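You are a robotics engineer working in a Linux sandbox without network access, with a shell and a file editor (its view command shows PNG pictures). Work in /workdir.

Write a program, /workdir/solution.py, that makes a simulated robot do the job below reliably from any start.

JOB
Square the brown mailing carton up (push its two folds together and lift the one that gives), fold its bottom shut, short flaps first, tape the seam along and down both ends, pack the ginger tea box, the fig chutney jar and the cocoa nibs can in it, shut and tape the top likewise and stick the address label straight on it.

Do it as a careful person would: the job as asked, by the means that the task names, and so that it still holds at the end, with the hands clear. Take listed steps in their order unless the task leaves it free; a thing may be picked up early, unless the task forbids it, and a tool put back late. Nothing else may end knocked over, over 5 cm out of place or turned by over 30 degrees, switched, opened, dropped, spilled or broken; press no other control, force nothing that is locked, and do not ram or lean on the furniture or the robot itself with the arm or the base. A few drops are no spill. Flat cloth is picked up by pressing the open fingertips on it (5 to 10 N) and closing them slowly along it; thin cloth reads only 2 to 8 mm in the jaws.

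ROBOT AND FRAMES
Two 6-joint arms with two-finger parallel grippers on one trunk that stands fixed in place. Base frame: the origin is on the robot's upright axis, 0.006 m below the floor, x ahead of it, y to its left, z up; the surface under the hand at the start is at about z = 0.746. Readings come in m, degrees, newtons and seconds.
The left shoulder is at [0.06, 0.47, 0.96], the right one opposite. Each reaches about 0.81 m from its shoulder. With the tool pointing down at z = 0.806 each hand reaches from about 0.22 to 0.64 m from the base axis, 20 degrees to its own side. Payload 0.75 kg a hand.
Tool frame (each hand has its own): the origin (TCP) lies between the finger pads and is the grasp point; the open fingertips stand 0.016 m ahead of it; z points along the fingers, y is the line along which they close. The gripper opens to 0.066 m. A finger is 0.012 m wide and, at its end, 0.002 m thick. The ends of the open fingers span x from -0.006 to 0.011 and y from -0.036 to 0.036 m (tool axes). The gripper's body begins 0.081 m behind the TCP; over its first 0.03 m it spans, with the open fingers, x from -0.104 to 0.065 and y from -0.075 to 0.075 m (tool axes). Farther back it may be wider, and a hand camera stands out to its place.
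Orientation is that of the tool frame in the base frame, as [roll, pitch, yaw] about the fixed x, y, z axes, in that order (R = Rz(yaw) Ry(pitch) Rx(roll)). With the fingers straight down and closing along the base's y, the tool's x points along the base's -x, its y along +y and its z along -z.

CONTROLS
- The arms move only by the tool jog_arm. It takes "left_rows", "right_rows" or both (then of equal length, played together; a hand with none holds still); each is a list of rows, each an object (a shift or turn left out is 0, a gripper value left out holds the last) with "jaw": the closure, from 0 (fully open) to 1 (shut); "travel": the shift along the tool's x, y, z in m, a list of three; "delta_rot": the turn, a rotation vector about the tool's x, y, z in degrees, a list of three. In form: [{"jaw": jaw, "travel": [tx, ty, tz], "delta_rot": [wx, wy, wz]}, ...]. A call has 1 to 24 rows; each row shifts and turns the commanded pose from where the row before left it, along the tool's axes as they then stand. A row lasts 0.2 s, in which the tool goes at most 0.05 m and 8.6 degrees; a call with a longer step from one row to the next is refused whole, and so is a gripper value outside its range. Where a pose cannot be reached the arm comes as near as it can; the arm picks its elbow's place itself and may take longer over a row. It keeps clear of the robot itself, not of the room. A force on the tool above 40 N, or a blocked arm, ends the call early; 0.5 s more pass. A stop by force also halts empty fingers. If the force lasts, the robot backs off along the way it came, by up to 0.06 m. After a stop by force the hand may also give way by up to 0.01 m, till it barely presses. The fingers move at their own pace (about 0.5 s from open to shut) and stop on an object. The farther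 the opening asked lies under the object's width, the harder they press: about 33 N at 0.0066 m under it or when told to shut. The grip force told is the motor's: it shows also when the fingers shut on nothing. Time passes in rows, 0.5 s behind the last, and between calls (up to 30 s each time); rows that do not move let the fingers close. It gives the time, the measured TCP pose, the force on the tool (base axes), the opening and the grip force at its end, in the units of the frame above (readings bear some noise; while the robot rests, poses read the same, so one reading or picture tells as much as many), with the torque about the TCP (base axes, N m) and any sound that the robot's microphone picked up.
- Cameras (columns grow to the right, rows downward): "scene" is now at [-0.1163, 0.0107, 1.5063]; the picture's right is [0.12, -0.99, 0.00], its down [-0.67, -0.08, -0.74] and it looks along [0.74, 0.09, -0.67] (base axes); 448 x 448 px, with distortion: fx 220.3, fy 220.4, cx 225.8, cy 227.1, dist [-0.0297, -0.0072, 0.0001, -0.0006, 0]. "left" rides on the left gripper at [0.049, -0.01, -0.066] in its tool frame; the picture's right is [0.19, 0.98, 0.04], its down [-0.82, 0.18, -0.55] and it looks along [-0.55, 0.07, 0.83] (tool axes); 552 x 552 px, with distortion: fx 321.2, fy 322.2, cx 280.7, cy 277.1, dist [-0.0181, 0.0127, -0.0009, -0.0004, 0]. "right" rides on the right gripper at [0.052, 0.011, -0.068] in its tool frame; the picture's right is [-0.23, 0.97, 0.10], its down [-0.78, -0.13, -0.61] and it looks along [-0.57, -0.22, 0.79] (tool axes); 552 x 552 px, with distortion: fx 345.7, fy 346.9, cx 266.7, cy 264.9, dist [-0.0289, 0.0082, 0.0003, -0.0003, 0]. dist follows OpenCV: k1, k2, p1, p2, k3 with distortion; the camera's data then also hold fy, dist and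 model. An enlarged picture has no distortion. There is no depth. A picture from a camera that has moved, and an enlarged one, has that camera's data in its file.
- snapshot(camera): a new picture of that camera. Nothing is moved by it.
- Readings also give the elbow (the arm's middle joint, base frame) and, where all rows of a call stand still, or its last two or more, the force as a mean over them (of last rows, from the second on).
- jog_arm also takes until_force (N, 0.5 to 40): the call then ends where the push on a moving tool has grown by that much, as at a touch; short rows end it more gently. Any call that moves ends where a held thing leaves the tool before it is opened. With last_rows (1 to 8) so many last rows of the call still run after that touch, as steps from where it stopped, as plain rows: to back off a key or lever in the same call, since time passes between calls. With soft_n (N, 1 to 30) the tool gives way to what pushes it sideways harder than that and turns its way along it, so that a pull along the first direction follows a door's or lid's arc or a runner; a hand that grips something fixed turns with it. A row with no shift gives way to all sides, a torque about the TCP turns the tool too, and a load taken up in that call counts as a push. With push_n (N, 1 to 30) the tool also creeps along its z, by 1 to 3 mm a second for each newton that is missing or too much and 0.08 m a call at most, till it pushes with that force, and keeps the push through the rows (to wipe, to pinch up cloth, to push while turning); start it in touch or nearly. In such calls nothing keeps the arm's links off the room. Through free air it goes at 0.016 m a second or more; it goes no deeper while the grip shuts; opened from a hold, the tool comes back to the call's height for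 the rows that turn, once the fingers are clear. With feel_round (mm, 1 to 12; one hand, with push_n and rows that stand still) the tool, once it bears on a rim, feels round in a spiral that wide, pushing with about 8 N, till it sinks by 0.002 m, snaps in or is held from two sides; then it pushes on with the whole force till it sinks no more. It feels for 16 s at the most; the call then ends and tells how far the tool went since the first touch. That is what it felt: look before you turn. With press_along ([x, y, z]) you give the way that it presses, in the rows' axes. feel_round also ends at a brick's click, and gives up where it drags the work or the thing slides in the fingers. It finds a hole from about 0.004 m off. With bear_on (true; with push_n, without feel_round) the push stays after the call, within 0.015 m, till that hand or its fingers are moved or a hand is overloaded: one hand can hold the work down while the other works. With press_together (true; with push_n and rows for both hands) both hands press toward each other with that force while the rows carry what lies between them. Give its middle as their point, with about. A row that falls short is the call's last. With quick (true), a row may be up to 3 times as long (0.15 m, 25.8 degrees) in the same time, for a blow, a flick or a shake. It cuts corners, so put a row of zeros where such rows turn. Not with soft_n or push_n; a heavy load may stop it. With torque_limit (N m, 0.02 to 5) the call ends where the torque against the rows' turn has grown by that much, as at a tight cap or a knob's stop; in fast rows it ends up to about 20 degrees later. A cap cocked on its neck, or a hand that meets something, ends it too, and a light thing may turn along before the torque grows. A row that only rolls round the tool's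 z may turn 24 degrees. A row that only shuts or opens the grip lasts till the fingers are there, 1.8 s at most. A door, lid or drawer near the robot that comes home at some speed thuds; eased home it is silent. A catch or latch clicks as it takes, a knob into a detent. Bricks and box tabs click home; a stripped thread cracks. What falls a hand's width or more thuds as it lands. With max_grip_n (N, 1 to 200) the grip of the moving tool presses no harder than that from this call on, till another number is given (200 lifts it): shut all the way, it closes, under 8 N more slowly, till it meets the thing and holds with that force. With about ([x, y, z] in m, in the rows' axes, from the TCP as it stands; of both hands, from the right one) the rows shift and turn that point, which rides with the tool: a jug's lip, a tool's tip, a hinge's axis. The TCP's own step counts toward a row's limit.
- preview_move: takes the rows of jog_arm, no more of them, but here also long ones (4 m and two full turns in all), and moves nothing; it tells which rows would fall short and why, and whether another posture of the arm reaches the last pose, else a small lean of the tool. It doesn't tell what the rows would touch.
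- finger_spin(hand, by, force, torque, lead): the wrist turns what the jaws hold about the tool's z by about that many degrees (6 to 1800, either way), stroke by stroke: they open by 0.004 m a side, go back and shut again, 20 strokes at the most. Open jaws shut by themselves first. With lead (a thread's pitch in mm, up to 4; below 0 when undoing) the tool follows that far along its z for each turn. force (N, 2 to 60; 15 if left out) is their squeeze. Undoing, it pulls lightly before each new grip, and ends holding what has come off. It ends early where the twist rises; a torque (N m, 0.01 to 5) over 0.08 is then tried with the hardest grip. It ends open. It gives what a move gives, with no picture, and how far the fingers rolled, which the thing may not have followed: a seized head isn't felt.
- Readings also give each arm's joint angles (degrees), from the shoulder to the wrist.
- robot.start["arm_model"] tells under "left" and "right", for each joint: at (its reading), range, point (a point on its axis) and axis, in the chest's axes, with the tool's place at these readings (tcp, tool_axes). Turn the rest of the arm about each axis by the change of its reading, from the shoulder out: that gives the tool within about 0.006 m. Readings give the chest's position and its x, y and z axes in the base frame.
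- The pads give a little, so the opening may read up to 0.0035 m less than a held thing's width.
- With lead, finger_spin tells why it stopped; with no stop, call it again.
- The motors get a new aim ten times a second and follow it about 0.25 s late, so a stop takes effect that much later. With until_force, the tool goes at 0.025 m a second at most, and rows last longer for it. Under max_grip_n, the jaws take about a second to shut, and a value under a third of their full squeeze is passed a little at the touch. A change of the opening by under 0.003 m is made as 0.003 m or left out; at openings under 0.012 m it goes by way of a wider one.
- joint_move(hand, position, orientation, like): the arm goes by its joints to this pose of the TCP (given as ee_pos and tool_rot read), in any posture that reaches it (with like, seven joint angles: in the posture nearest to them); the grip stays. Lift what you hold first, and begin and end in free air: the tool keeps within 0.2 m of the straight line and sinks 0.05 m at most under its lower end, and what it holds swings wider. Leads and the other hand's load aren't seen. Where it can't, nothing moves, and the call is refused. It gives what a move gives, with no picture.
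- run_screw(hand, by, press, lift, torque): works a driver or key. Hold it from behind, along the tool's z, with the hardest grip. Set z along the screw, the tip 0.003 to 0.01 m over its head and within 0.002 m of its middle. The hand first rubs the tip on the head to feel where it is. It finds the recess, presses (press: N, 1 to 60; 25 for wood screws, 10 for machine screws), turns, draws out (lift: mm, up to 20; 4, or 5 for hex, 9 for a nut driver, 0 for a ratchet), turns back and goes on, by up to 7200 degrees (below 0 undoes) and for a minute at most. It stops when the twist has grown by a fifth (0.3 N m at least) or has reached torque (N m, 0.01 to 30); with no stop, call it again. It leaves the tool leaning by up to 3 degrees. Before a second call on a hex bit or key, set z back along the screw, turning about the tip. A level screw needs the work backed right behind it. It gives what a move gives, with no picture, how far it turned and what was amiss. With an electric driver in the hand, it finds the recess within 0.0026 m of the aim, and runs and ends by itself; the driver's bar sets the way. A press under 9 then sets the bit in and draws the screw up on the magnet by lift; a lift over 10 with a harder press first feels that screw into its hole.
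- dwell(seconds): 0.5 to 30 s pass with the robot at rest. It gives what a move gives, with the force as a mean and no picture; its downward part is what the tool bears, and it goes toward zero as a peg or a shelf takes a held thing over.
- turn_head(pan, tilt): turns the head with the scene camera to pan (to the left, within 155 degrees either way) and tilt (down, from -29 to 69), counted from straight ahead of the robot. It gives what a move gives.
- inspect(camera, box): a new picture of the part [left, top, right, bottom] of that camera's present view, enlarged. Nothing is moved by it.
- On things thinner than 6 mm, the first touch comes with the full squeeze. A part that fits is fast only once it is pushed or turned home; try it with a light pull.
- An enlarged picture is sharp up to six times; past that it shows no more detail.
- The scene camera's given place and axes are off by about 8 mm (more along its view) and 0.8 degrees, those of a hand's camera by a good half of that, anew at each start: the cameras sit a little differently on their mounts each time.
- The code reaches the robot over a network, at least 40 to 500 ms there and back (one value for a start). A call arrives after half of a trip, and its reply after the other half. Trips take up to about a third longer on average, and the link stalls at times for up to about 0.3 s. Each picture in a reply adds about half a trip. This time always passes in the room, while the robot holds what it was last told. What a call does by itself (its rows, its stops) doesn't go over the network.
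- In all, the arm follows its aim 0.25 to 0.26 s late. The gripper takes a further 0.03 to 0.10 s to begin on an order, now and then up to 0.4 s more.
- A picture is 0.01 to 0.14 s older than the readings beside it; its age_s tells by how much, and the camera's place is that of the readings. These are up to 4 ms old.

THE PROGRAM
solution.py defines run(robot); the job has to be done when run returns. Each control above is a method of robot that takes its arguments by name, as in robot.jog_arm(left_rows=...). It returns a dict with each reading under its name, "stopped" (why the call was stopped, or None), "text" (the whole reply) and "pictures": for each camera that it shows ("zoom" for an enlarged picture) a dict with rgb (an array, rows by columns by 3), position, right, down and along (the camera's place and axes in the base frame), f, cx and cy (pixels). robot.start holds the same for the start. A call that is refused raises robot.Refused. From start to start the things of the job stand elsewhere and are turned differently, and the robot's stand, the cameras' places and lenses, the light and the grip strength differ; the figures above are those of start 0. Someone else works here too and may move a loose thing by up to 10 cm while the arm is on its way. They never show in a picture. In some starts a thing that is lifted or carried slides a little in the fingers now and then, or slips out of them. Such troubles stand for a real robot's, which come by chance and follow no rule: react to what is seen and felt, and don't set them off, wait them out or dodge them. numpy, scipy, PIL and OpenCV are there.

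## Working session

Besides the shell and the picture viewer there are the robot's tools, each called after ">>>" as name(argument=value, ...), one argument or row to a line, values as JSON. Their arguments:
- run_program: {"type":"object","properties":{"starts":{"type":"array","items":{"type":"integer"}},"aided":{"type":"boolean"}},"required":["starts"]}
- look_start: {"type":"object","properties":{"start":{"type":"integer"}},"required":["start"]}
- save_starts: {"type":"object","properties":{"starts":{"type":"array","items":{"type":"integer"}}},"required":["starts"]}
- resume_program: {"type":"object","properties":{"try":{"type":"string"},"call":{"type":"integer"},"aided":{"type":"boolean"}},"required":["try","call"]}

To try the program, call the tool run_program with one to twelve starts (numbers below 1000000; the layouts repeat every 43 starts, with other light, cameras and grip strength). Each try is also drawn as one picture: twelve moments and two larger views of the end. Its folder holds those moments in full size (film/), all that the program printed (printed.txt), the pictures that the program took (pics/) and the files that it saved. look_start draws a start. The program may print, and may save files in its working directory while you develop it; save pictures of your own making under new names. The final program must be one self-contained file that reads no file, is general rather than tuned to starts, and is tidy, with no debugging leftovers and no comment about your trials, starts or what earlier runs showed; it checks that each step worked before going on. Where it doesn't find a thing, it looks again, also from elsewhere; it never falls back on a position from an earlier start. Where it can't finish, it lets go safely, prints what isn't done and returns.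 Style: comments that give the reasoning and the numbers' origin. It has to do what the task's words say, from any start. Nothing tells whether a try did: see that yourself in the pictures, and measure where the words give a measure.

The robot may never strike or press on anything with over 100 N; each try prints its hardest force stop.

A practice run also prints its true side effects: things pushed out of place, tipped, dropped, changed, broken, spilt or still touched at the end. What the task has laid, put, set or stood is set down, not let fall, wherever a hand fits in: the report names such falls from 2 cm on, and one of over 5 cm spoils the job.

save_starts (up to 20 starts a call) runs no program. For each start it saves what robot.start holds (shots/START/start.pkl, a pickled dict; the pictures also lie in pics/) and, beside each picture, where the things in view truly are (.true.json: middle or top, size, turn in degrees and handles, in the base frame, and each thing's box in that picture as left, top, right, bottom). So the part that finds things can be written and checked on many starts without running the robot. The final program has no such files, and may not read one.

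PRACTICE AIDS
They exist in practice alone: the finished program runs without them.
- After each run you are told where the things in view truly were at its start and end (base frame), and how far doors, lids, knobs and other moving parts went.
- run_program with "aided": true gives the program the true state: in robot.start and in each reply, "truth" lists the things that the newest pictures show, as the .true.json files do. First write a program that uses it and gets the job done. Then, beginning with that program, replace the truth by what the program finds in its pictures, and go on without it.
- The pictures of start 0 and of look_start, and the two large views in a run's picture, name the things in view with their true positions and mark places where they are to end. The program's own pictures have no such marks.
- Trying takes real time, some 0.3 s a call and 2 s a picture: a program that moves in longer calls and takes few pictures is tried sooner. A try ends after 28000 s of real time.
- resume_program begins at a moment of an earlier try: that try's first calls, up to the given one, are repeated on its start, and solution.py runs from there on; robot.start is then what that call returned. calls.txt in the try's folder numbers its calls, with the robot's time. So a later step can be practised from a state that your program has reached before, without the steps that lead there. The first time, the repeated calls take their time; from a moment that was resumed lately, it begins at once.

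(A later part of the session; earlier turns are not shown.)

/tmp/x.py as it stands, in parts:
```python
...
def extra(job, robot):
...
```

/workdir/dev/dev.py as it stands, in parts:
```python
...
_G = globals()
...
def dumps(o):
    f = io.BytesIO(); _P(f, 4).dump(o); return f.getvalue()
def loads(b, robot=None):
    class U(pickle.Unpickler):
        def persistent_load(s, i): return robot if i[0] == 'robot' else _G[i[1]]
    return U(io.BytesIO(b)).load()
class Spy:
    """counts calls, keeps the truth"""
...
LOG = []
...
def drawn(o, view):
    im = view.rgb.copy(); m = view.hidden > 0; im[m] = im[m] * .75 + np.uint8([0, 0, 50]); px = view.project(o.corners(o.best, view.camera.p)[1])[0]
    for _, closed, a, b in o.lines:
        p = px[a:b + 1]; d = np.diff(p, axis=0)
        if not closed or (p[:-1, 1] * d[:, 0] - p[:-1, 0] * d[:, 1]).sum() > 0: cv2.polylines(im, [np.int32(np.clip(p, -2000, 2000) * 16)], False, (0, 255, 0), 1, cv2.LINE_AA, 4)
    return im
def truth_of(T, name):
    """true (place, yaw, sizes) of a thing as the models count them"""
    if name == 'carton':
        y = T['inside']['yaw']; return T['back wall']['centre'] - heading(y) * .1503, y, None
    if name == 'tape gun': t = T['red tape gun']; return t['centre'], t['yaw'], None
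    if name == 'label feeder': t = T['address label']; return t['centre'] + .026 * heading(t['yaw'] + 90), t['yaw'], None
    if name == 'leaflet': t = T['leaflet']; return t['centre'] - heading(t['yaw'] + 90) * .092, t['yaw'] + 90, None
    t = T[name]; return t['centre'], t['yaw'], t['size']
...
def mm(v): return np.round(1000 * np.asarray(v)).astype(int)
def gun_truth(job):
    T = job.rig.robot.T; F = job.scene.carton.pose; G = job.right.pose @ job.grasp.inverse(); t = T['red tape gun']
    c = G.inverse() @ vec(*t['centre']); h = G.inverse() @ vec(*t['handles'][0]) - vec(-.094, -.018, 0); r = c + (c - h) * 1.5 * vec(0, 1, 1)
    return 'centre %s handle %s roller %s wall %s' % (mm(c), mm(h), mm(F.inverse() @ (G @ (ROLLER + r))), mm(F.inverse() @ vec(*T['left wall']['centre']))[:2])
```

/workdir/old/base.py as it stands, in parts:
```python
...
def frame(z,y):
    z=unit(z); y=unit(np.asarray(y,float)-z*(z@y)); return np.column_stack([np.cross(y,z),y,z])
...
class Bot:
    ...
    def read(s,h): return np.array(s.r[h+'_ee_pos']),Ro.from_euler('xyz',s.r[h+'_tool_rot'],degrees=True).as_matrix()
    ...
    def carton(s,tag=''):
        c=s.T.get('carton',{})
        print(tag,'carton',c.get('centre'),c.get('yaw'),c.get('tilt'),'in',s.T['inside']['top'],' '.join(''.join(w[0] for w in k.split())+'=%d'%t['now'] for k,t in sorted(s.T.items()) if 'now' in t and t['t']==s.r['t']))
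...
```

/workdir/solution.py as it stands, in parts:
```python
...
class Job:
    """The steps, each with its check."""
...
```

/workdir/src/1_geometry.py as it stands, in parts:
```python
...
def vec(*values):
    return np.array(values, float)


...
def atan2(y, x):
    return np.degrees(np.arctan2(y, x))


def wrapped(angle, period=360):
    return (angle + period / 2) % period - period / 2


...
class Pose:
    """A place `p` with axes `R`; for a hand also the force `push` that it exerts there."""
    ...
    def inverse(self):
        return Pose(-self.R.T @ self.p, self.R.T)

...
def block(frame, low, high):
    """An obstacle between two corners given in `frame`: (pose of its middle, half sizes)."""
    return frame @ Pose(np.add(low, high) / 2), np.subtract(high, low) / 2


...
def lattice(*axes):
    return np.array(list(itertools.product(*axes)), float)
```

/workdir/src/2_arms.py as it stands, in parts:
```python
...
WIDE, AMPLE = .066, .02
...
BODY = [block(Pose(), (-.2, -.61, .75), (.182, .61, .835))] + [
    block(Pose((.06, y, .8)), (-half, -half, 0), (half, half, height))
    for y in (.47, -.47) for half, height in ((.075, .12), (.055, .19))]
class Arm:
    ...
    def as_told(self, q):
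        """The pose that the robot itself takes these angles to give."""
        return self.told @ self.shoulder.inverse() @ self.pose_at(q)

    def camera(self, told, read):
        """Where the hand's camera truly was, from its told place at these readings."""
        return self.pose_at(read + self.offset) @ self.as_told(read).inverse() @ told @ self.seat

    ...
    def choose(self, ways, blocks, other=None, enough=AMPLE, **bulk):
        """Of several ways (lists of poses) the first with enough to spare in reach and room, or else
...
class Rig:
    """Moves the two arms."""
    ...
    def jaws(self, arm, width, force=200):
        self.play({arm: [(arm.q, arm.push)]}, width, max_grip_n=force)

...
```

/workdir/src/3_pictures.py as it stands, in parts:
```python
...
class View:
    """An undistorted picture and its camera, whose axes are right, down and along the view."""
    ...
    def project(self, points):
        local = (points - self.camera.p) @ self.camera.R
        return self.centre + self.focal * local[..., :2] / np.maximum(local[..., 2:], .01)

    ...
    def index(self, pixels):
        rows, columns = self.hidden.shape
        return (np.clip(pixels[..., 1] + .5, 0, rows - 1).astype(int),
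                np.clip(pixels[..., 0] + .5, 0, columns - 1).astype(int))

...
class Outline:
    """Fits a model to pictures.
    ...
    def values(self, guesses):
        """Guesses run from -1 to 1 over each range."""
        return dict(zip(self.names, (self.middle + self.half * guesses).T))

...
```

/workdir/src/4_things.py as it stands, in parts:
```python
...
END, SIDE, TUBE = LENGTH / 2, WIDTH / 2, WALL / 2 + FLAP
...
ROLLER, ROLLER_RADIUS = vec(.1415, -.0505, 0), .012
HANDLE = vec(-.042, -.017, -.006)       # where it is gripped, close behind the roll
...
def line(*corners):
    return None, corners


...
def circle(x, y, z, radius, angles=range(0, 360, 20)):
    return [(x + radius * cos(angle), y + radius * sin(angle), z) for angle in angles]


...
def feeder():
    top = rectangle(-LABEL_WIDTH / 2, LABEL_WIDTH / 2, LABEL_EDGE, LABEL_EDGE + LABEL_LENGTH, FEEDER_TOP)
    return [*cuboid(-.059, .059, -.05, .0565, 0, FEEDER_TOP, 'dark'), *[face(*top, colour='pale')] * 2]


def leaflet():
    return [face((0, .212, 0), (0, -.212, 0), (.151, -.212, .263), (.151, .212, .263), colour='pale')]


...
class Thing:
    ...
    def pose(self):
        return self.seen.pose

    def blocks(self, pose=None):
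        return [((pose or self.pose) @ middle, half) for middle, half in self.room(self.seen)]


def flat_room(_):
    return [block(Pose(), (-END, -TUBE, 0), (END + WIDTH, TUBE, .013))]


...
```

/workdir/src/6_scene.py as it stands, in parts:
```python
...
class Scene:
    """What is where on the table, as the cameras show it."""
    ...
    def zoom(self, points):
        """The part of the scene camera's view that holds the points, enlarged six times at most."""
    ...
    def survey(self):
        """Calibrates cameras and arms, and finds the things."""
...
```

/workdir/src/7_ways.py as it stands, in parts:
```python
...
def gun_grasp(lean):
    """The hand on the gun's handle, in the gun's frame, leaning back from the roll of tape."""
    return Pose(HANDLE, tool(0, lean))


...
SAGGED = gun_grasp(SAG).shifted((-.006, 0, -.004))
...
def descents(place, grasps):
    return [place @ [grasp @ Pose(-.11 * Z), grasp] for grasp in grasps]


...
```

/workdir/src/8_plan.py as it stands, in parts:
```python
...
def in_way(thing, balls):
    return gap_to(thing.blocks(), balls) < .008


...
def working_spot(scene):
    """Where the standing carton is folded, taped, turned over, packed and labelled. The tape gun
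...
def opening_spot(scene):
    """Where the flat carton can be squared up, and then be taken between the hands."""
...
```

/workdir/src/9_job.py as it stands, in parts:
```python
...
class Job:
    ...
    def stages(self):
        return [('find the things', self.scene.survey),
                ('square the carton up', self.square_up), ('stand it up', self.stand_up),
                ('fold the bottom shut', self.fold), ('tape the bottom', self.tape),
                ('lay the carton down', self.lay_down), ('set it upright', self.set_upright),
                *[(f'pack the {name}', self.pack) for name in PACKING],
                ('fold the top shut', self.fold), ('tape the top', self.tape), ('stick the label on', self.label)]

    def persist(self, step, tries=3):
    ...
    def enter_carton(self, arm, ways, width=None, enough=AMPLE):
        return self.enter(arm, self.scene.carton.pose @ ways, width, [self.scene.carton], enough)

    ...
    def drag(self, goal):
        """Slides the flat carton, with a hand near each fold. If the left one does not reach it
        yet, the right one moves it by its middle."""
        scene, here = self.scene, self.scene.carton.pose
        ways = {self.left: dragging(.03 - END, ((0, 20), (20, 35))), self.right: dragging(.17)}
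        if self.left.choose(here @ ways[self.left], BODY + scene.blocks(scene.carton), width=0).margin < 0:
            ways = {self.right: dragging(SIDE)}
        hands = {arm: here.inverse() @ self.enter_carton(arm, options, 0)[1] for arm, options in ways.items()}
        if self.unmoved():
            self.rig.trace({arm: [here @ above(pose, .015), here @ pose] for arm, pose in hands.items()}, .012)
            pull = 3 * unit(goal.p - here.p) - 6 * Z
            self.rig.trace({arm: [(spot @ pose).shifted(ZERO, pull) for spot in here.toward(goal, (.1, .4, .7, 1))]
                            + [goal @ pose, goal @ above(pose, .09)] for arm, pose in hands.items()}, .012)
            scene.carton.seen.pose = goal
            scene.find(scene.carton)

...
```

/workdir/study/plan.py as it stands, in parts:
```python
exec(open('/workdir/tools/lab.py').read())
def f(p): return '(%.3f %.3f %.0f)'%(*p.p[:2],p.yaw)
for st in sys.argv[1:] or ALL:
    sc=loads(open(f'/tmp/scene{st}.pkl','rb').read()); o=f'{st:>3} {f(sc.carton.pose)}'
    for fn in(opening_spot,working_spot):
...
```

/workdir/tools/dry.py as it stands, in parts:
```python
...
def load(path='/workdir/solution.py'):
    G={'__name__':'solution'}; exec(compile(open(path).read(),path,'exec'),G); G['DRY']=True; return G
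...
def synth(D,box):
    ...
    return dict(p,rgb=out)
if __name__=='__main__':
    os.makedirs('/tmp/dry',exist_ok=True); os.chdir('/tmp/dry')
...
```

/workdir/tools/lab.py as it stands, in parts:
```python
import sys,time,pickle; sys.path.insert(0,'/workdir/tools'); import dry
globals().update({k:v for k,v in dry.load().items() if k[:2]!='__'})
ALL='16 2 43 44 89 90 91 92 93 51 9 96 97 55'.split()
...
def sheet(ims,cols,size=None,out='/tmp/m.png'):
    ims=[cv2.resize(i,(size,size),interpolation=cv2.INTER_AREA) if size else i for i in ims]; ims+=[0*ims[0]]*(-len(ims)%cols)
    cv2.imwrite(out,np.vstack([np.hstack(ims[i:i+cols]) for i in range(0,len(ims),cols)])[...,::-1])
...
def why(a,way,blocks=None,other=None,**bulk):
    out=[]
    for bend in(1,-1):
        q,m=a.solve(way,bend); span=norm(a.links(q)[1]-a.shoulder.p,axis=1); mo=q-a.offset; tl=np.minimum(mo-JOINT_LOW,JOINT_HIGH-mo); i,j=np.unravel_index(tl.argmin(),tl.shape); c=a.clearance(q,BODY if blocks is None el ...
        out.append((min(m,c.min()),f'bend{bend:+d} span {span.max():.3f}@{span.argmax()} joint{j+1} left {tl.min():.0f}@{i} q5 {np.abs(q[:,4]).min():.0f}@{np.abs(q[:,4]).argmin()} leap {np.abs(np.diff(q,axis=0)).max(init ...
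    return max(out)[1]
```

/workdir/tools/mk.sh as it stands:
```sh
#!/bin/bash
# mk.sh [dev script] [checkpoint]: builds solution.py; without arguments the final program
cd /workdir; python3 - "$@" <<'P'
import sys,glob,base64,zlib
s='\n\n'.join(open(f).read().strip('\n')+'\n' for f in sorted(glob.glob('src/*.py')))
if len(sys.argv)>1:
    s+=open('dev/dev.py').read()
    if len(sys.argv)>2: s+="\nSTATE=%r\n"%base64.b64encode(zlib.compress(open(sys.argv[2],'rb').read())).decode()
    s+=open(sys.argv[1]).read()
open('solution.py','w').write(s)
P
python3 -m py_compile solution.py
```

```bash
cd /workdir; python3 - <<'E'
import sys; sys.path.insert(0,'tools'); from ed import *
sub("""        hands = {arm: here.inverse() @ self.enter_carton(arm, options, 0)[1] for arm, options in ways.items()}
""","""        width = WIDE * (len(ways) == 1)
        hands = {arm: here.inverse() @ self.enter_carton(arm, options, width)[1] for arm, options in ways.items()}
""")
E
cat > dev/go.py <<'E'

FITS = []; OUT = []; _print = print; _run = run
def print(*a, **k):
    f = io.StringIO(); _print(*a, **k, file=f); open('log.txt', 'a').write(f.getvalue())
    if VERBOSE or str(a[0]).startswith(('Try', 'Stop', 'The', 'Trace', 'TROUBLE')): _print(*a, **k)
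def fp(p): return '(%.3f %.3f %.0f)' % (*p.p[:2], p.yaw)
def carton_truth(robot):
    T = robot.T; c = T['carton']; o = 'true tilt %s yaw %s ' % (c['tilt'], c['yaw'])
    if 'back wall' in T: o += 'mid %s ' % np.round((vec(*c['centre']) + T['back wall']['centre']) / 2, 3)
    return o + ' '.join('%s=%.0f' % (''.join(w[0] for w in k.split()), t['now']) for k, t in sorted(T.items()) if 'now' in t and t['n'] >= robot.n - 1)
def instrument(robot):
    look, fit, enter = Scene.look, Outline.fit, Job.enter
    def f(s, views):
        r = fit(s, views)
        if s.half[0] < .2 and not _G.get('DRY'):
            for i, v in enumerate(views):
                cv2.imwrite('fit%03d_%s.jpg' % (robot.n, s.model.__name__), drawn(s, v)[..., ::-1]); v.__dict__.pop('edges', 0); v.__dict__.pop('tints', 0)
            if r.quality < .76: FITS.append((robot.n, s.model, s.frame, {k: (m - h, m + h) for k, m, h in zip(s.names, s.middle, s.half)}, views, dict(robot.T)))
        return r
    def l(s, thing, frame, *a, **k):
        r = look(s, thing, frame, *a, **k)
        o = '  %d look %s%s q%.2f %s moved %s %s' % (robot.n, thing.model.__name__, '(hand)' * bool(k.get('arm')), r.quality, fp(r.pose), mm(r.pose.p - frame.p)[:2], ' '.join('%s=%.3g' % (n, getattr(r, n)) for n in thing.sizes if np.ptp(thing.sizes[n])))
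        try:
            if thing.name == 'carton': o += '\n        ' + carton_truth(robot)
            elif thing.name == 'label': t = robot.T['address label']; o += ' true %s %s %s' % (t['centre'], t['yaw'], t['foot_top_z'])
            else: p, y, z = truth_of(robot.T, thing.name); o += ' err %s %.0f %s' % (mm(r.pose.p - p)[:2], wrapped(r.pose.yaw - y, 180) * bool(thing.turned), z or '')
        except KeyError: pass
        print(o); return r
    def e(s, arm, ways, width=None, touched=(), enough=AMPLE):
        c = arm.choose(ways, BODY + s.scene.blocks(*touched), enough=enough, width=width)
        if c.margin < .012 or VERBOSE: print('  %d enter %s %.3f #%d %s %s' % (robot.n, arm.side, c.margin, ways.index(c.way), np.round(c.path[0]), [f.name for f in traceback.extract_stack()][-3:-1]))
        return enter(s, arm, ways, width, touched, enough)
    Scene.look, Outline.fit, Job.enter = l, f, e
    gauge, roll_tape, spot = Job.gauge_gun, Job.roll_tape, best_spot
    def g(s):
        gauge(s); d = SAGGED @ s.grasp.inverse(); print('  %d gauge: roller moved %s lean %.0f | true %s' % (robot.n, mm(d @ ROLLER - ROLLER), atan2(s.grasp.R[0, 2], -s.grasp.R[2, 2]), gun_truth(s)))
    def rt(s, run, deeper, inward, *a, **k):
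        try: d = None; d = roll_tape(s, run, deeper, inward, *a, **k); return d
        finally:
            o = ''
            if inward[0] or d is None: s.scene.zoom(s.right.pose.p + .17 * lattice(*[(-1, 1)] * 3) - .1 * Z); o = gun_truth(s)
            print('  %d rolled %s deeper %s' % (robot.n, mm(s.scene.carton.pose.inverse() @ (s.right.pose @ s.right.point)), None if d is None else mm(d @ inward)), o)
    def b(scene, *a):
        t = time.process_time(); r = spot(scene, *a); print('  spot %s %.3f %s %.0fs' % (fp(r.pose), r.margin, [g.name[:3] for g in scene.goods + [scene.gun] if in_way(g, r.balls)], time.process_time() - t)); return r
    Job.gauge_gun, Job.roll_tape, _G['best_spot'] = g, rt, b
    if _G.get('DRY'): dry_patch(robot)
def dry_patch(robot):
    Scene.spot = lambda s, thing, arm=None: True
    Outline.fit = lambda s, v: SimpleNamespace(pose=s.frame, quality=float(s.frame.p[1] < -.08), **{k: v for k, v in s.values(0 * s.half).items() if k not in ('x', 'y', 'yaw')})
    Job.grip = lambda s, arm, thing, w, f: s.rig.jaws(arm, w, f)
def run(robot):
    global traceback; import traceback, zlib
    robot = Spy(robot); first = 0
    if 'STATE' in _G: job, robot.n, robot.T, first = loads(zlib.decompress(base64.b64decode(STATE)), robot)
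    else: job = Job(robot)
    if _G.get('DRY'):
        if not first:
            job.scene = loads(open('/tmp/scene%s.pkl' % robot._r.st, 'rb').read(), robot); job.rig = job.scene.rig; job.left, job.right = job.rig.arms; first = 1
        for a in job.rig.arms: robot._r.q[a.side] = a.motors; robot._r.cmd[a.side] = a.as_told(a.motors); robot._r.w[a.side] = a.width
    instrument(robot)
    def traced(step):
        try: step()
        except Trouble as e: print('TROUBLE n=%d %s: %s' % (robot.n, ' '.join(f.name for f in traceback.extract_tb(e.__traceback__)[1:] if len(f.name) > 2), e)); raise
    try:
        for k, (name, step) in list(enumerate(job.stages()))[first:LAST + 1]:
            print('== %d %s n=%d t=%.0f' % (k, name, robot.n, robot.t)); job.persist(lambda: traced(step), TRIES)
            open('ck%02d_%d.pkl' % (k + 1, robot.n), 'wb').write(dumps((job, robot.n, robot.T, k + 1)))
        if 'extra' in _G: extra(job, robot)
        print('The end')
    except Trouble as e: print('Stopped in', k, name)
    except Exception: print(traceback.format_exc())
    open('fits.pkl', 'wb').write(dumps(FITS)); pickle.dump(LOG, open('log.pkl', 'wb'))
LAST = 99; TRIES = 3; VERBOSE = 'STATE' in _G
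E
tools/mk.sh dev/go.py; export OMP_NUM_THREADS=1; (tools/dry.py 16 2 43 44 89 90 91 > /tmp/d1 2>&1 &  tools/dry.py 92 93 51 9 96 97 55 > /tmp/d2 2>&1; wait); cat /tmp/d1 /tmp/d2 | cut -c1-200
```

```text
TROUBLE n=100 tape lay_gun put_down: the tape gun has slipped out of the hand
Trying again, as the tape gun has slipped out of the hand.
TROUBLE n=146 tape lay_gun put_down: the tape gun has slipped out of the hand
Trying again, as the tape gun has slipped out of the hand.
TROUBLE n=192 tape lay_gun put_down: the tape gun has slipped out of the hand
Stopped in 4 tape the bottom
== dry 16: 192 calls, 12 pics, sim 651 s, cpu 10 s
TROUBLE n=72 tape take_gun hover enter: the right hand has no room or no reach for its way
Trying again, as the right hand has no room or no reach for its way.
TROUBLE n=76 tape take_gun hover enter: the right hand has no room or no reach for its way
Trying again, as the right hand has no room or no reach for its way.
TROUBLE n=80 tape take_gun hover enter: the right hand has no room or no reach for its way
Stopped in 4 tape the bottom
== dry 2: 80 calls, 0 pics, sim 268 s, cpu 7 s
TROUBLE n=0 square_up make_room clear place_for_gun: there is no free place for the tape gun
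Trying again, as there is no free place for the tape gun.
TROUBLE n=4 square_up make_room clear place_for_gun: there is no free place for the tape gun
Trying again, as there is no free place for the tape gun.
TROUBLE n=8 square_up make_room clear place_for_gun: there is no free place for the tape gun
Stopped in 1 square the carton up
== dry 43: 8 calls, 0 pics, sim 15 s, cpu 10 s
TROUBLE n=0 square_up make_room clear place_for_gun: there is no free place for the tape gun
Trying again, as there is no free place for the tape gun.
TROUBLE n=4 square_up make_room clear place_for_gun: there is no free place for the tape gun
Trying again, as there is no free place for the tape gun.
TROUBLE n=8 square_up make_room clear place_for_gun: there is no free place for the tape gun
Stopped in 1 square the carton up
== dry 44: 8 calls, 0 pics, sim 15 s, cpu 8 s
TROUBLE n=0 square_up make_room clear place_for_gun: there is no free place for the tape gun
Trying again, as there is no free place for the tape gun.
TROUBLE n=4 square_up make_room clear place_for_gun: there is no free place for the tape gun
Trying again, as there is no free place for the tape gun.
TROUBLE n=8 square_up make_room clear place_for_gun: there is no free place for the tape gun
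Stopped in 1 square the carton up
== dry 89: 8 calls, 0 pics, sim 15 s, cpu 11 s
TROUBLE n=93 tape lay_gun put_down: the tape gun has slipped out of the hand
Trying again, as the tape gun has slipped out of the hand.
TROUBLE n=135 tape lay_gun put_down: the tape gun has slipped out of the hand
Trying again, as the tape gun has slipped out of the hand.
TROUBLE n=177 tape lay_gun put_down: the tape gun has slipped out of the hand
Stopped in 4 tape the bottom
== dry 90: 177 calls, 12 pics, sim 571 s, cpu 8 s
TROUBLE n=0 square_up make_room clear place_for_gun: there is no free place for the tape gun
Trying again, as there is no free place for the tape gun.
TROUBLE n=4 square_up make_room clear place_for_gun: there is no free place for the tape gun
Trying again, as there is no free place for the tape gun.
TROUBLE n=8 square_up make_room clear place_for_gun: there is no free place for the tape gun
Stopped in 1 square the carton up
== dry 91: 8 calls, 0 pics, sim 15 s, cpu 8 s
TROUBLE n=11 square_up make_room clear bring: no hand can take the ginger tea box
Trying again, as no hand can take the ginger tea box.
TROUBLE n=15 square_up make_room clear bring: no hand can take the ginger tea box
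Trying again, as no hand can take the ginger tea box.
TROUBLE n=19 square_up make_room clear bring: no hand can take the ginger tea box
Stopped in 1 square the carton up
== dry 92: 19 calls, 0 pics, sim 49 s, cpu 7 s
TROUBLE n=69 tape take_gun hover enter: the right hand has no room or no reach for its way
Trying again, as the right hand has no room or no reach for its way.
TROUBLE n=73 tape take_gun hover enter: the right hand has no room or no reach for its way
Trying again, as the right hand has no room or no reach for its way.
TROUBLE n=77 tape take_gun hover enter: the right hand has no room or no reach for its way
Stopped in 4 tape the bottom
== dry 93: 77 calls, 0 pics, sim 238 s, cpu 7 s
TROUBLE n=94 tape lay_gun put_down: the tape gun has slipped out of the hand
Trying again, as the tape gun has slipped out of the hand.
TROUBLE n=136 tape lay_gun put_down: the tape gun has slipped out of the hand
Trying again, as the tape gun has slipped out of the hand.
TROUBLE n=178 tape lay_gun put_down: the tape gun has slipped out of the hand
Stopped in 4 tape the bottom
== dry 51: 178 calls, 12 pics, sim 569 s, cpu 8 s
TROUBLE n=16 square_up make_room clear bring put_down enter: the right hand has no room or no reach for its way
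Trying again, as the right hand has no room or no reach for its way.
TROUBLE n=31 square_up make_room clear bring put_down enter: the right hand has no room or no reach for its way
Trying again, as the right hand has no room or no reach for its way.
TROUBLE n=46 square_up make_room clear bring put_down enter: the right hand has no room or no reach for its way
Stopped in 1 square the carton up
== dry 9: 46 calls, 0 pics, sim 123 s, cpu 9 s
TROUBLE n=110 tape lay_gun put_down: the tape gun has slipped out of the hand
Trying again, as the tape gun has slipped out of the hand.
TROUBLE n=152 tape lay_gun put_down: the tape gun has slipped out of the hand
Trying again, as the tape gun has slipped out of the hand.
TROUBLE n=194 tape lay_gun put_down: the tape gun has slipped out of the hand
Stopped in 4 tape the bottom
== dry 96: 194 calls, 12 pics, sim 644 s, cpu 10 s
TROUBLE n=0 square_up make_room clear place_for_gun: there is no free place for the tape gun
Trying again, as there is no free place for the tape gun.
TROUBLE n=4 square_up make_room clear place_for_gun: there is no free place for the tape gun
Trying again, as there is no free place for the tape gun.
TROUBLE n=8 square_up make_room clear place_for_gun: there is no free place for the tape gun
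Stopped in 1 square the carton up
== dry 97: 8 calls, 0 pics, sim 15 s, cpu 8 s
TROUBLE n=106 tape lay_gun put_down: the tape gun has slipped out of the hand
Trying again, as the tape gun has slipped out of the hand.
TROUBLE n=148 tape lay_gun put_down: the tape gun has slipped out of the hand
Trying again, as the tape gun has slipped out of the hand.
TROUBLE n=190 tape lay_gun put_down: the tape gun has slipped out of the hand
Stopped in 4 tape the bottom
== dry 55: 190 calls, 12 pics, sim 610 s, cpu 9 s
```

```bash
cd /workdir; python3 - <<'E'
import sys; sys.path.insert(0,'tools'); from ed import *
sub("    Job.grip = lambda s, arm, thing, w, f: s.rig.jaws(arm, w, f)\n","""    Job.grip = lambda s, arm, thing, w, f: s.rig.jaws(arm, w, f)
    jaws = Rig.jaws; Rig.jaws = lambda s, arm, w, *a: jaws(s, arm, max(w, arm.width) if len(arm.load) else w, *a); _G['TRIES'] = 1
""")
E
tools/mk.sh dev/go.py; cat > study/map.py <<'E'
exec(open('/workdir/tools/lab.py').read())
S=290
def px(p): return np.int32(np.stack([(.42-p[...,1])*S,(.92-p[...,0])*S],-1))
def draw(im,blocks,c,t=1):
    for pose,half in blocks: cv2.polylines(im,[cv2.convexHull(px(pose@(lattice(*[(-1,1)]*3)*half)))],True,c,t)
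def picture(sc,st,spots=()):
    im=np.full((250,400,3),255,np.uint8); cv2.fillPoly(im,[px(sc.top[:,0])],(245,230,205))
    for b,c in zip(spots,((170,200,255),(170,240,170))):
        for x,y,z,r in b.balls:
            h=z-sc.table-.066
            if r>0 and h<r: cv2.circle(im,px(vec(x,y)),int(S*np.sqrt(r*r-max(h,0)**2)),c,1)
    draw(im,BODY,(90,90,90)); draw(im,sc.leaflet.blocks()+sc.feeder.blocks(),(0,0,0)); draw(im,sc.gun.blocks(),(255,0,0)); draw(im,sc.carton.blocks(),(150,100,30))
    for g in sc.goods: draw(im,g.blocks(),(200,0,200))
    for b,c,bl in zip(spots,((0,0,255),(0,150,0)),(flat_room(None),[block(Pose(),(-END,-SIDE,0),(END,SIDE,.1))])): draw(im,[(b.pose@p,h) for p,h in bl],c)
    cv2.putText(im,str(st),(4,16),0,.5,(0,0,0)); im[0]=im[:,0]=0; return im
if __name__=='__main__':
    ims=[]
    for st in sys.argv[1:] or ALL:
        sc=loads(open(f'/tmp/scene{st}.pkl','rb').read()); ims.append(picture(sc,st,[opening_spot(sc),working_spot(sc)]))
    sheet(ims,4)
E
OMP_NUM_THREADS=1 python3 study/map.py
```

```text
(no output)
```

View /tmp/m.png

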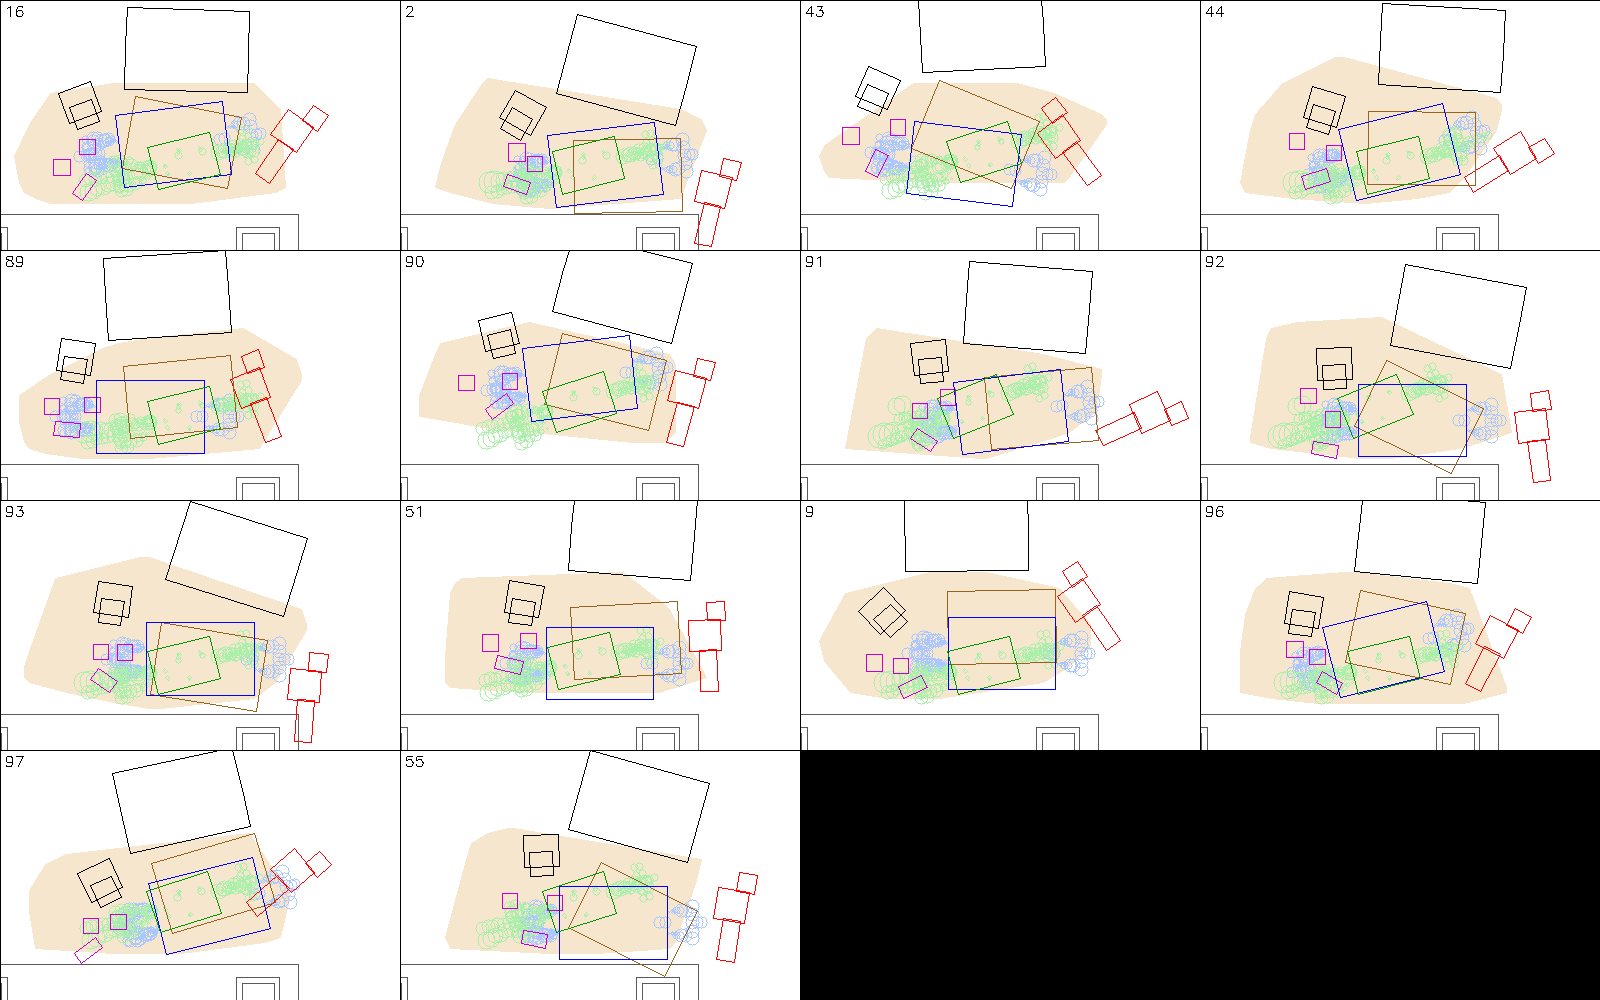

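```bash
cd /workdir; cat > /tmp/a.py <<'E'
__name__='x'; exec(open('/workdir/study/map.py').read())
ims=[]
def px(p): return np.int32(np.stack([(.45-p[...,1])*250,(.95-p[...,0])*250],-1))
for st in ALL:
    sc=loads(open(f'/tmp/scene{st}.pkl','rb').read()); D=dry.survey(st); v=View(D['scene']); v.camera=v.camera@sc.seat
    c,r=np.meshgrid(np.arange(400),np.arange(240)); G=np.dstack([.95-r/250,.45-c/250,0*r+sc.table])
    im=cv2.remap(v.rgb,v.project(G).astype(np.float32),None,1); cv2.polylines(im,[px(sc.top[:,0])],True,(0,255,0)); cv2.putText(im,str(st),(4,16),0,.5,(0,255,0)); ims.append(im)
sheet(ims,4)
E
OMP_NUM_THREADS=1 python3 /tmp/a.py; sed -n 1,66p src/5_calibration.py
```

```text
# ------------------------------------------------------------------------------- calibration

# The hands truly lie up to 6 degrees from their readings, some 2 cm at the fingertips, and the
# carton's folds are 7 mm thick. So all three cameras look at the table, patches of its grain
# are matched between their pictures, and one fit gives what makes the pictures agree:
# the table's height, how the scene camera sits, and for each arm its joints' zero errors, how
# it stands on its foot and how its camera sits. These are their likely sizes, in mm and degrees.
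SPREAD = np.r_[10, 5, 5, 7, .5, .5, .5, np.tile(np.r_[.6, .6, .6, 2.5, 1.5, 2, 3, 3, 3, .3, .3, .3,
                                                      3, 3, 5, .4, .4, .4], 2)]
GROUND = np.stack(np.meshgrid(np.arange(.1, .85, .001), np.arange(-.9, .45, .001), indexing='ij'), -1)
PATCH = 22


def grain(view, surface):
    """The picture laid onto the surface, with only its fine pattern left, and where it is valid."""
    pixels = view.project(surface).astype(np.float32)
    flat = cv2.remap(view.rgb, pixels, None, cv2.INTER_LINEAR)
    # The robot is dark; and a surface seen from afar or at a slant has no grain left.
    rays = surface - view.camera.p
    sharp = np.einsum('ijk,ijk->ij', rays, rays) < .003 * view.focal * -rays[..., 2]
    valid = cv2.erode(np.float32(sharp & (flat[..., 0] > 70)), np.ones((9, 9)))

    def mean(image, width):
        return (cv2.GaussianBlur(image * valid, (0, 0), width)
                / (cv2.GaussianBlur(valid, (0, 0), width) + 1e-4))

    light = np.log(cv2.cvtColor(flat, cv2.COLOR_RGB2GRAY) + np.float32(10))
    pattern = mean(light, 1) - mean(light, 4)
    return pattern / (np.sqrt(mean(pattern ** 2, 6)) + .003) * valid, valid


def shift_between(first, second, row, column, reach):
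    """By how many cells a patch of the first pattern lies off in the second; None if unclear."""
    def around(image, half):
        return image[row - half:row + half + 1, column - half:column + half + 1]

    like = cv2.matchTemplate(around(second, PATCH + reach), around(first, PATCH), cv2.TM_CCOEFF_NORMED)
    _, best, _, (j, i) = cv2.minMaxLoc(like)
    if best < .5 or min(i, j) == 0 or max(i, j) == 2 * reach:
        return None
    (a, b, c), (d, _, e), (f, g, h) = like[i - 1:i + 2, j - 1:j + 2]
    mixed = (c + f - a - h) / 4
    curve = np.array([[2 * best - b - g, mixed], [mixed, 2 * best - d - e]])
    rival = cv2.circle(like, (j, i), 4, 0, -1).max()
    # Straight grain fixes one direction only, and the carton's flutes repeat.
    if np.linalg.eigvalsh(curve)[0] < .004 or rival > best - .05:
        return None
    return vec(i, j) - reach + np.linalg.solve(curve, vec(g - b, e - d) / 2)


def match_grain(views, surface, reach, dice):
    """Pairs of sightings of one spot: the views' numbers, and the spot as each of them places it."""
    patterns, valid = zip(*(grain(view, surface) for view in views))
    covered = np.array([cv2.blur(mask, (2 * PATCH, 2 * PATCH)) > .8 for mask in valid])
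    pairs, spots = [], []
    edge = PATCH + reach + 2
    for row, column in itertools.product(*(range(edge, size - edge, 18) for size in surface.shape[:2])):
        seen = dice.permutation(np.flatnonzero(covered[:, row, column]))
        for a, b in [*zip(seen, seen[1:]), *zip(seen, seen[2:])]:
            if norm(views[a].camera.p - views[b].camera.p) > .01:
                shift = shift_between(patterns[a], patterns[b], row, column, reach)
                if shift is not None:
                    pairs.append((a, b))
                    spots.append(surface[row, column] + [ZERO, (*shift / 1000, 0)])
    return np.array(pairs), np.array(spots)
```

View /tmp/m.png

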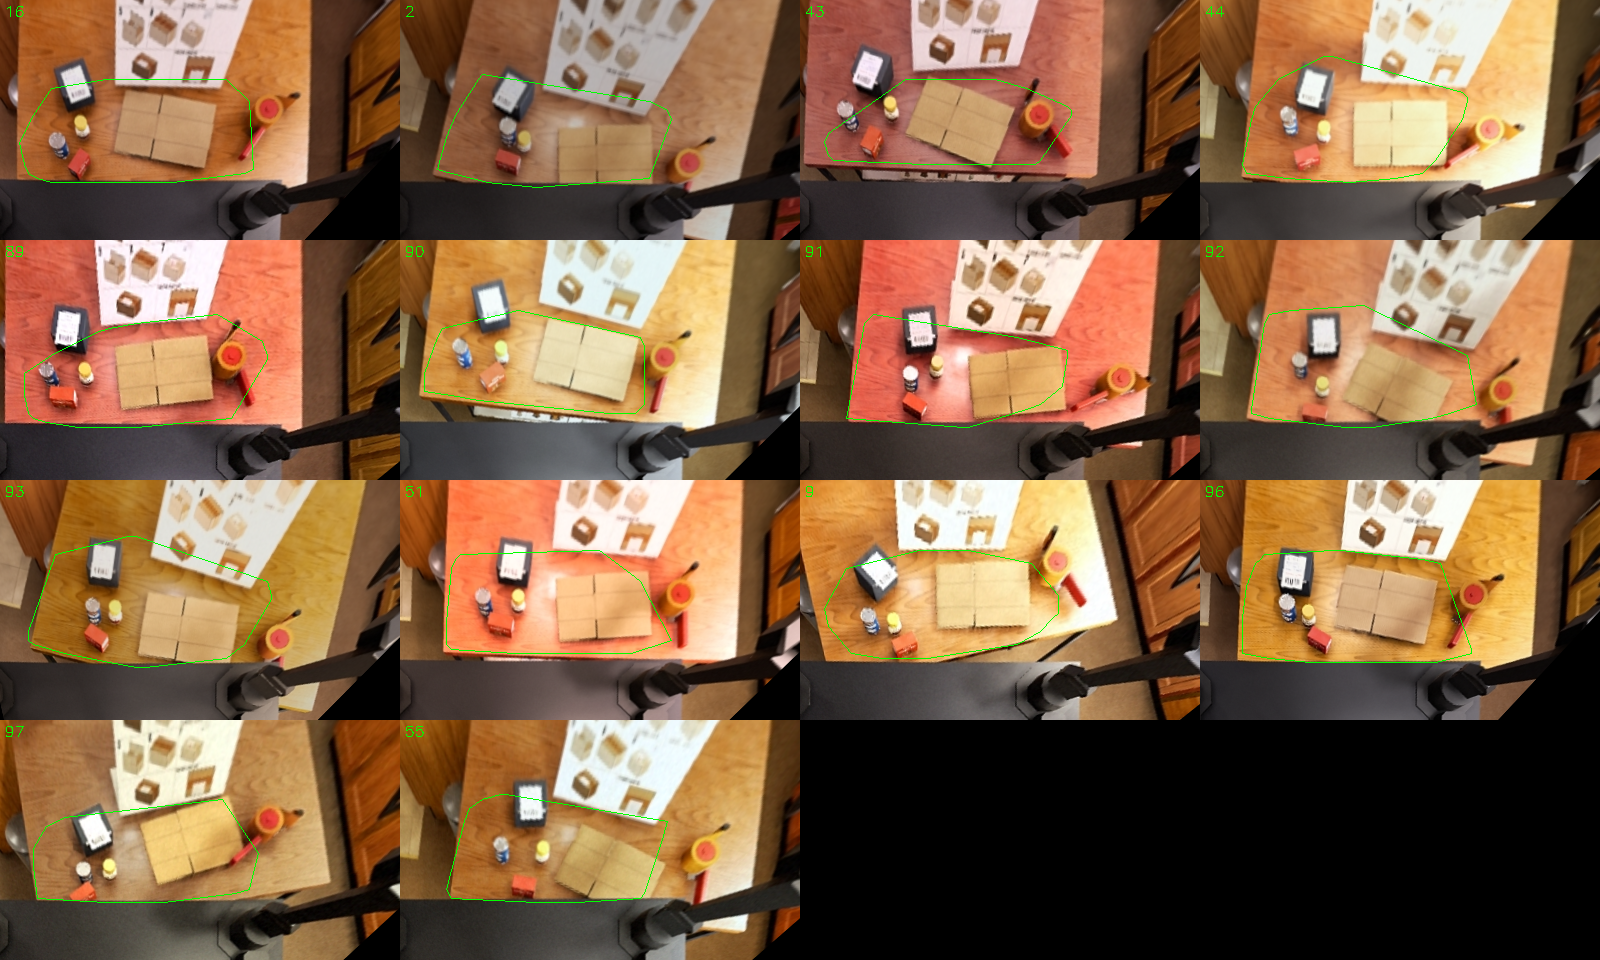

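```bash
cd /workdir; cat > /tmp/a.py <<'E'
exec(open('/workdir/tools/lab.py').read())
def table_sides(width): return [line((-.25, y, 0), (.3, y, 0)) for y in (-width / 2, width / 2)]
for st in ALL:
    sc=loads(open(f'/tmp/scene{st}.pkl','rb').read()); D=dry.survey(st)
    class R:
        def inspect(s,camera,box): return dict(text='',pictures={'zoom':dry.synth(D,box)})
    sc.rig.robot=R()
    o=Outline(table_sides,sc.leaflet.pose,y=.15,yaw=6,width=(1.14,1.26)); v=sc.zoom(o.extent); r=o.fit([v]); d=sc.leaflet.pose.inverse()@r.pose
    near=((np.pad(sc.top[:,0],((0,0),(0,1)))-r.pose.p)@r.pose.R)[:,0].min()
    a=sc.rig.right; g=sc.gun
    print(st,'q %.2f w %.3f y %.3f yaw %.1f near %.3f'%(r.quality,r.width,d.p[1],d.yaw,near),'grasp',np.round(g.pose@HANDLE,3),[int(mm(a.choose(descents(g.pose,[gun_grasp(l)]),BODY+sc.blocks(g,sc.carton),width=w).margin)) for w in (WIDE,) for l in (30,15,0,-10,-20)])
    if st in('2','93','92'):
        for l in (0,-20): print('    ',why(a,descents(g.pose,[gun_grasp(l)])[0]))
E
OMP_NUM_THREADS=1 python3 /tmp/a.py; python3 - <<'E'
import json,glob
for st in range(20):
    for s in (st,st+43,st+86):
        f=glob.glob(f'/workdir/shots/{s}/pics/000_scene.true.json')
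        if f:
            T={t['name']:t for t in json.load(open(f[0]))['things']}; g=T.get('red tape gun'); print(st,g and (g['handles'][0][:2],g['yaw']),[T[n]['centre'][:2] for n in ('ginger tea box',) if n in T],end='; '); break
E
```

```text
0 None [[0.352, 0.154]]; 1 ([0.295, -0.573], -59.0) [[0.296, 0.013]]; 2 ([0.14, -0.649], -14.0) [[0.279, 0.022]]; 3 None [[0.304, 0.188]]; 4 None [[0.374, 0.075]]; 5 None [[0.266, -0.007]]; 6 None [[0.236, -0.011]]; 7 None [[0.3, 0.059]]; 8 None [[0.343, 0.043]]; 9 None [[0.266, 0.028]]; 10 None [[0.284, -0.028]]; 11 ([0.395, -0.509], -49.0) [[0.225, 0.112]]; 12 ([0.239, -0.728], -10.0) [[0.256, -0.047]]; 13 None [[0.244, 0.085]]; 14 None [[0.321, 0.067]]; 15 None [[0.264, 0.061]]; 16 None [[0.271, 0.129]]; 17 None [[0.217, 0.195]]; 18 None [[0.249, 0.167]]; 19 None [[0.222, 0.075]]; 
```

```bash
cd /workdir; cat log.txt; rm log.txt; sed -i "s/if k\[:2\]!='__'/if k[:2]!='__' and k!='print'/" tools/lab.py
```

```text
16 q 1.00 w 1.199 y 0.016 yaw 0.8 near -0.394 grasp [ 0.386 -0.562  0.761] [14, 19, 20, 20, 20]
2 q 0.96 w 1.201 y -0.037 yaw 1.5 near -0.412 grasp [ 0.18  -0.667  0.769] [-19, -15, -10, -4, 4]
     bend-1 span 0.259@0 joint4 left -3@0 q5 23@1 leap 28 clear -0.010@1
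     bend+1 span 0.329@0 joint3 left 24@1 q5 44@1 leap 24 clear 0.004@1
43 q 0.90 w 1.199 y 0.048 yaw -4.0 near -0.389 grasp [ 0.398 -0.543  0.769] [20, 20, 20, 20, 20]
44 q 1.00 w 1.203 y 0.049 yaw -2.4 near -0.425 grasp [ 0.327 -0.61   0.764] [11, 20, 20, 20, 20]
89 q 0.97 w 1.198 y 0.000 yaw -3.3 near -0.422 grasp [ 0.376 -0.498  0.768] [11, 20, 20, 20, 20]
90 q 0.75 w 1.203 y 0.047 yaw 6.0 near -0.412 grasp [ 0.353 -0.573  0.766] [-25, 10, 20, 20, 20]
91 q 0.94 w 1.200 y -0.016 yaw -0.3 near -0.397 grasp [ 0.302 -0.722  0.761] [19, 20, 20, 20, 20]
92 q 0.98 w 1.202 y 0.048 yaw 0.7 near -0.418 grasp [ 0.234 -0.761  0.763] [20, 20, 20, 20, 20]
     bend+1 span 0.360@0 joint3 left 37@1 q5 34@1 leap 20 clear 0.080@1
     bend+1 span 0.408@0 joint2 left 41@1 q5 50@1 leap 19 clear 0.071@1
93 q 0.98 w 1.199 y 0.011 yaw 4.3 near -0.442 grasp [ 0.197 -0.65   0.768] [-31, -23, -10, -1, 7]
     bend+1 span 0.256@0 joint3 left 13@1 q5 23@1 leap 29 clear -0.010@1
     bend+1 span 0.324@0 joint3 left 24@1 q5 43@1 leap 24 clear 0.007@1
51 q 1.00 w 1.203 y 0.042 yaw 2.8 near -0.420 grasp [ 0.372 -0.661  0.763] [20, 20, 20, 20, 20]
9 q 0.60 w 1.188 y 0.004 yaw 6.0 near -0.425 grasp [ 0.521 -0.611  0.77 ] [20, 20, 20, 20, 20]
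96 q 1.00 w 1.203 y 0.011 yaw 2.7 near -0.450 grasp [ 0.364 -0.589  0.771] [-5, 16, 20, 20, 20]
97 q 1.00 w 1.202 y 0.004 yaw -3.6 near -0.392 grasp [ 0.43  -0.545  0.756] [20, 20, 20, 20, 20]
55 q 0.69 w 1.205 y -0.028 yaw 5.9 near -0.446 grasp [ 0.3   -0.736  0.757] [20, 20, 20, 20, 20]
```

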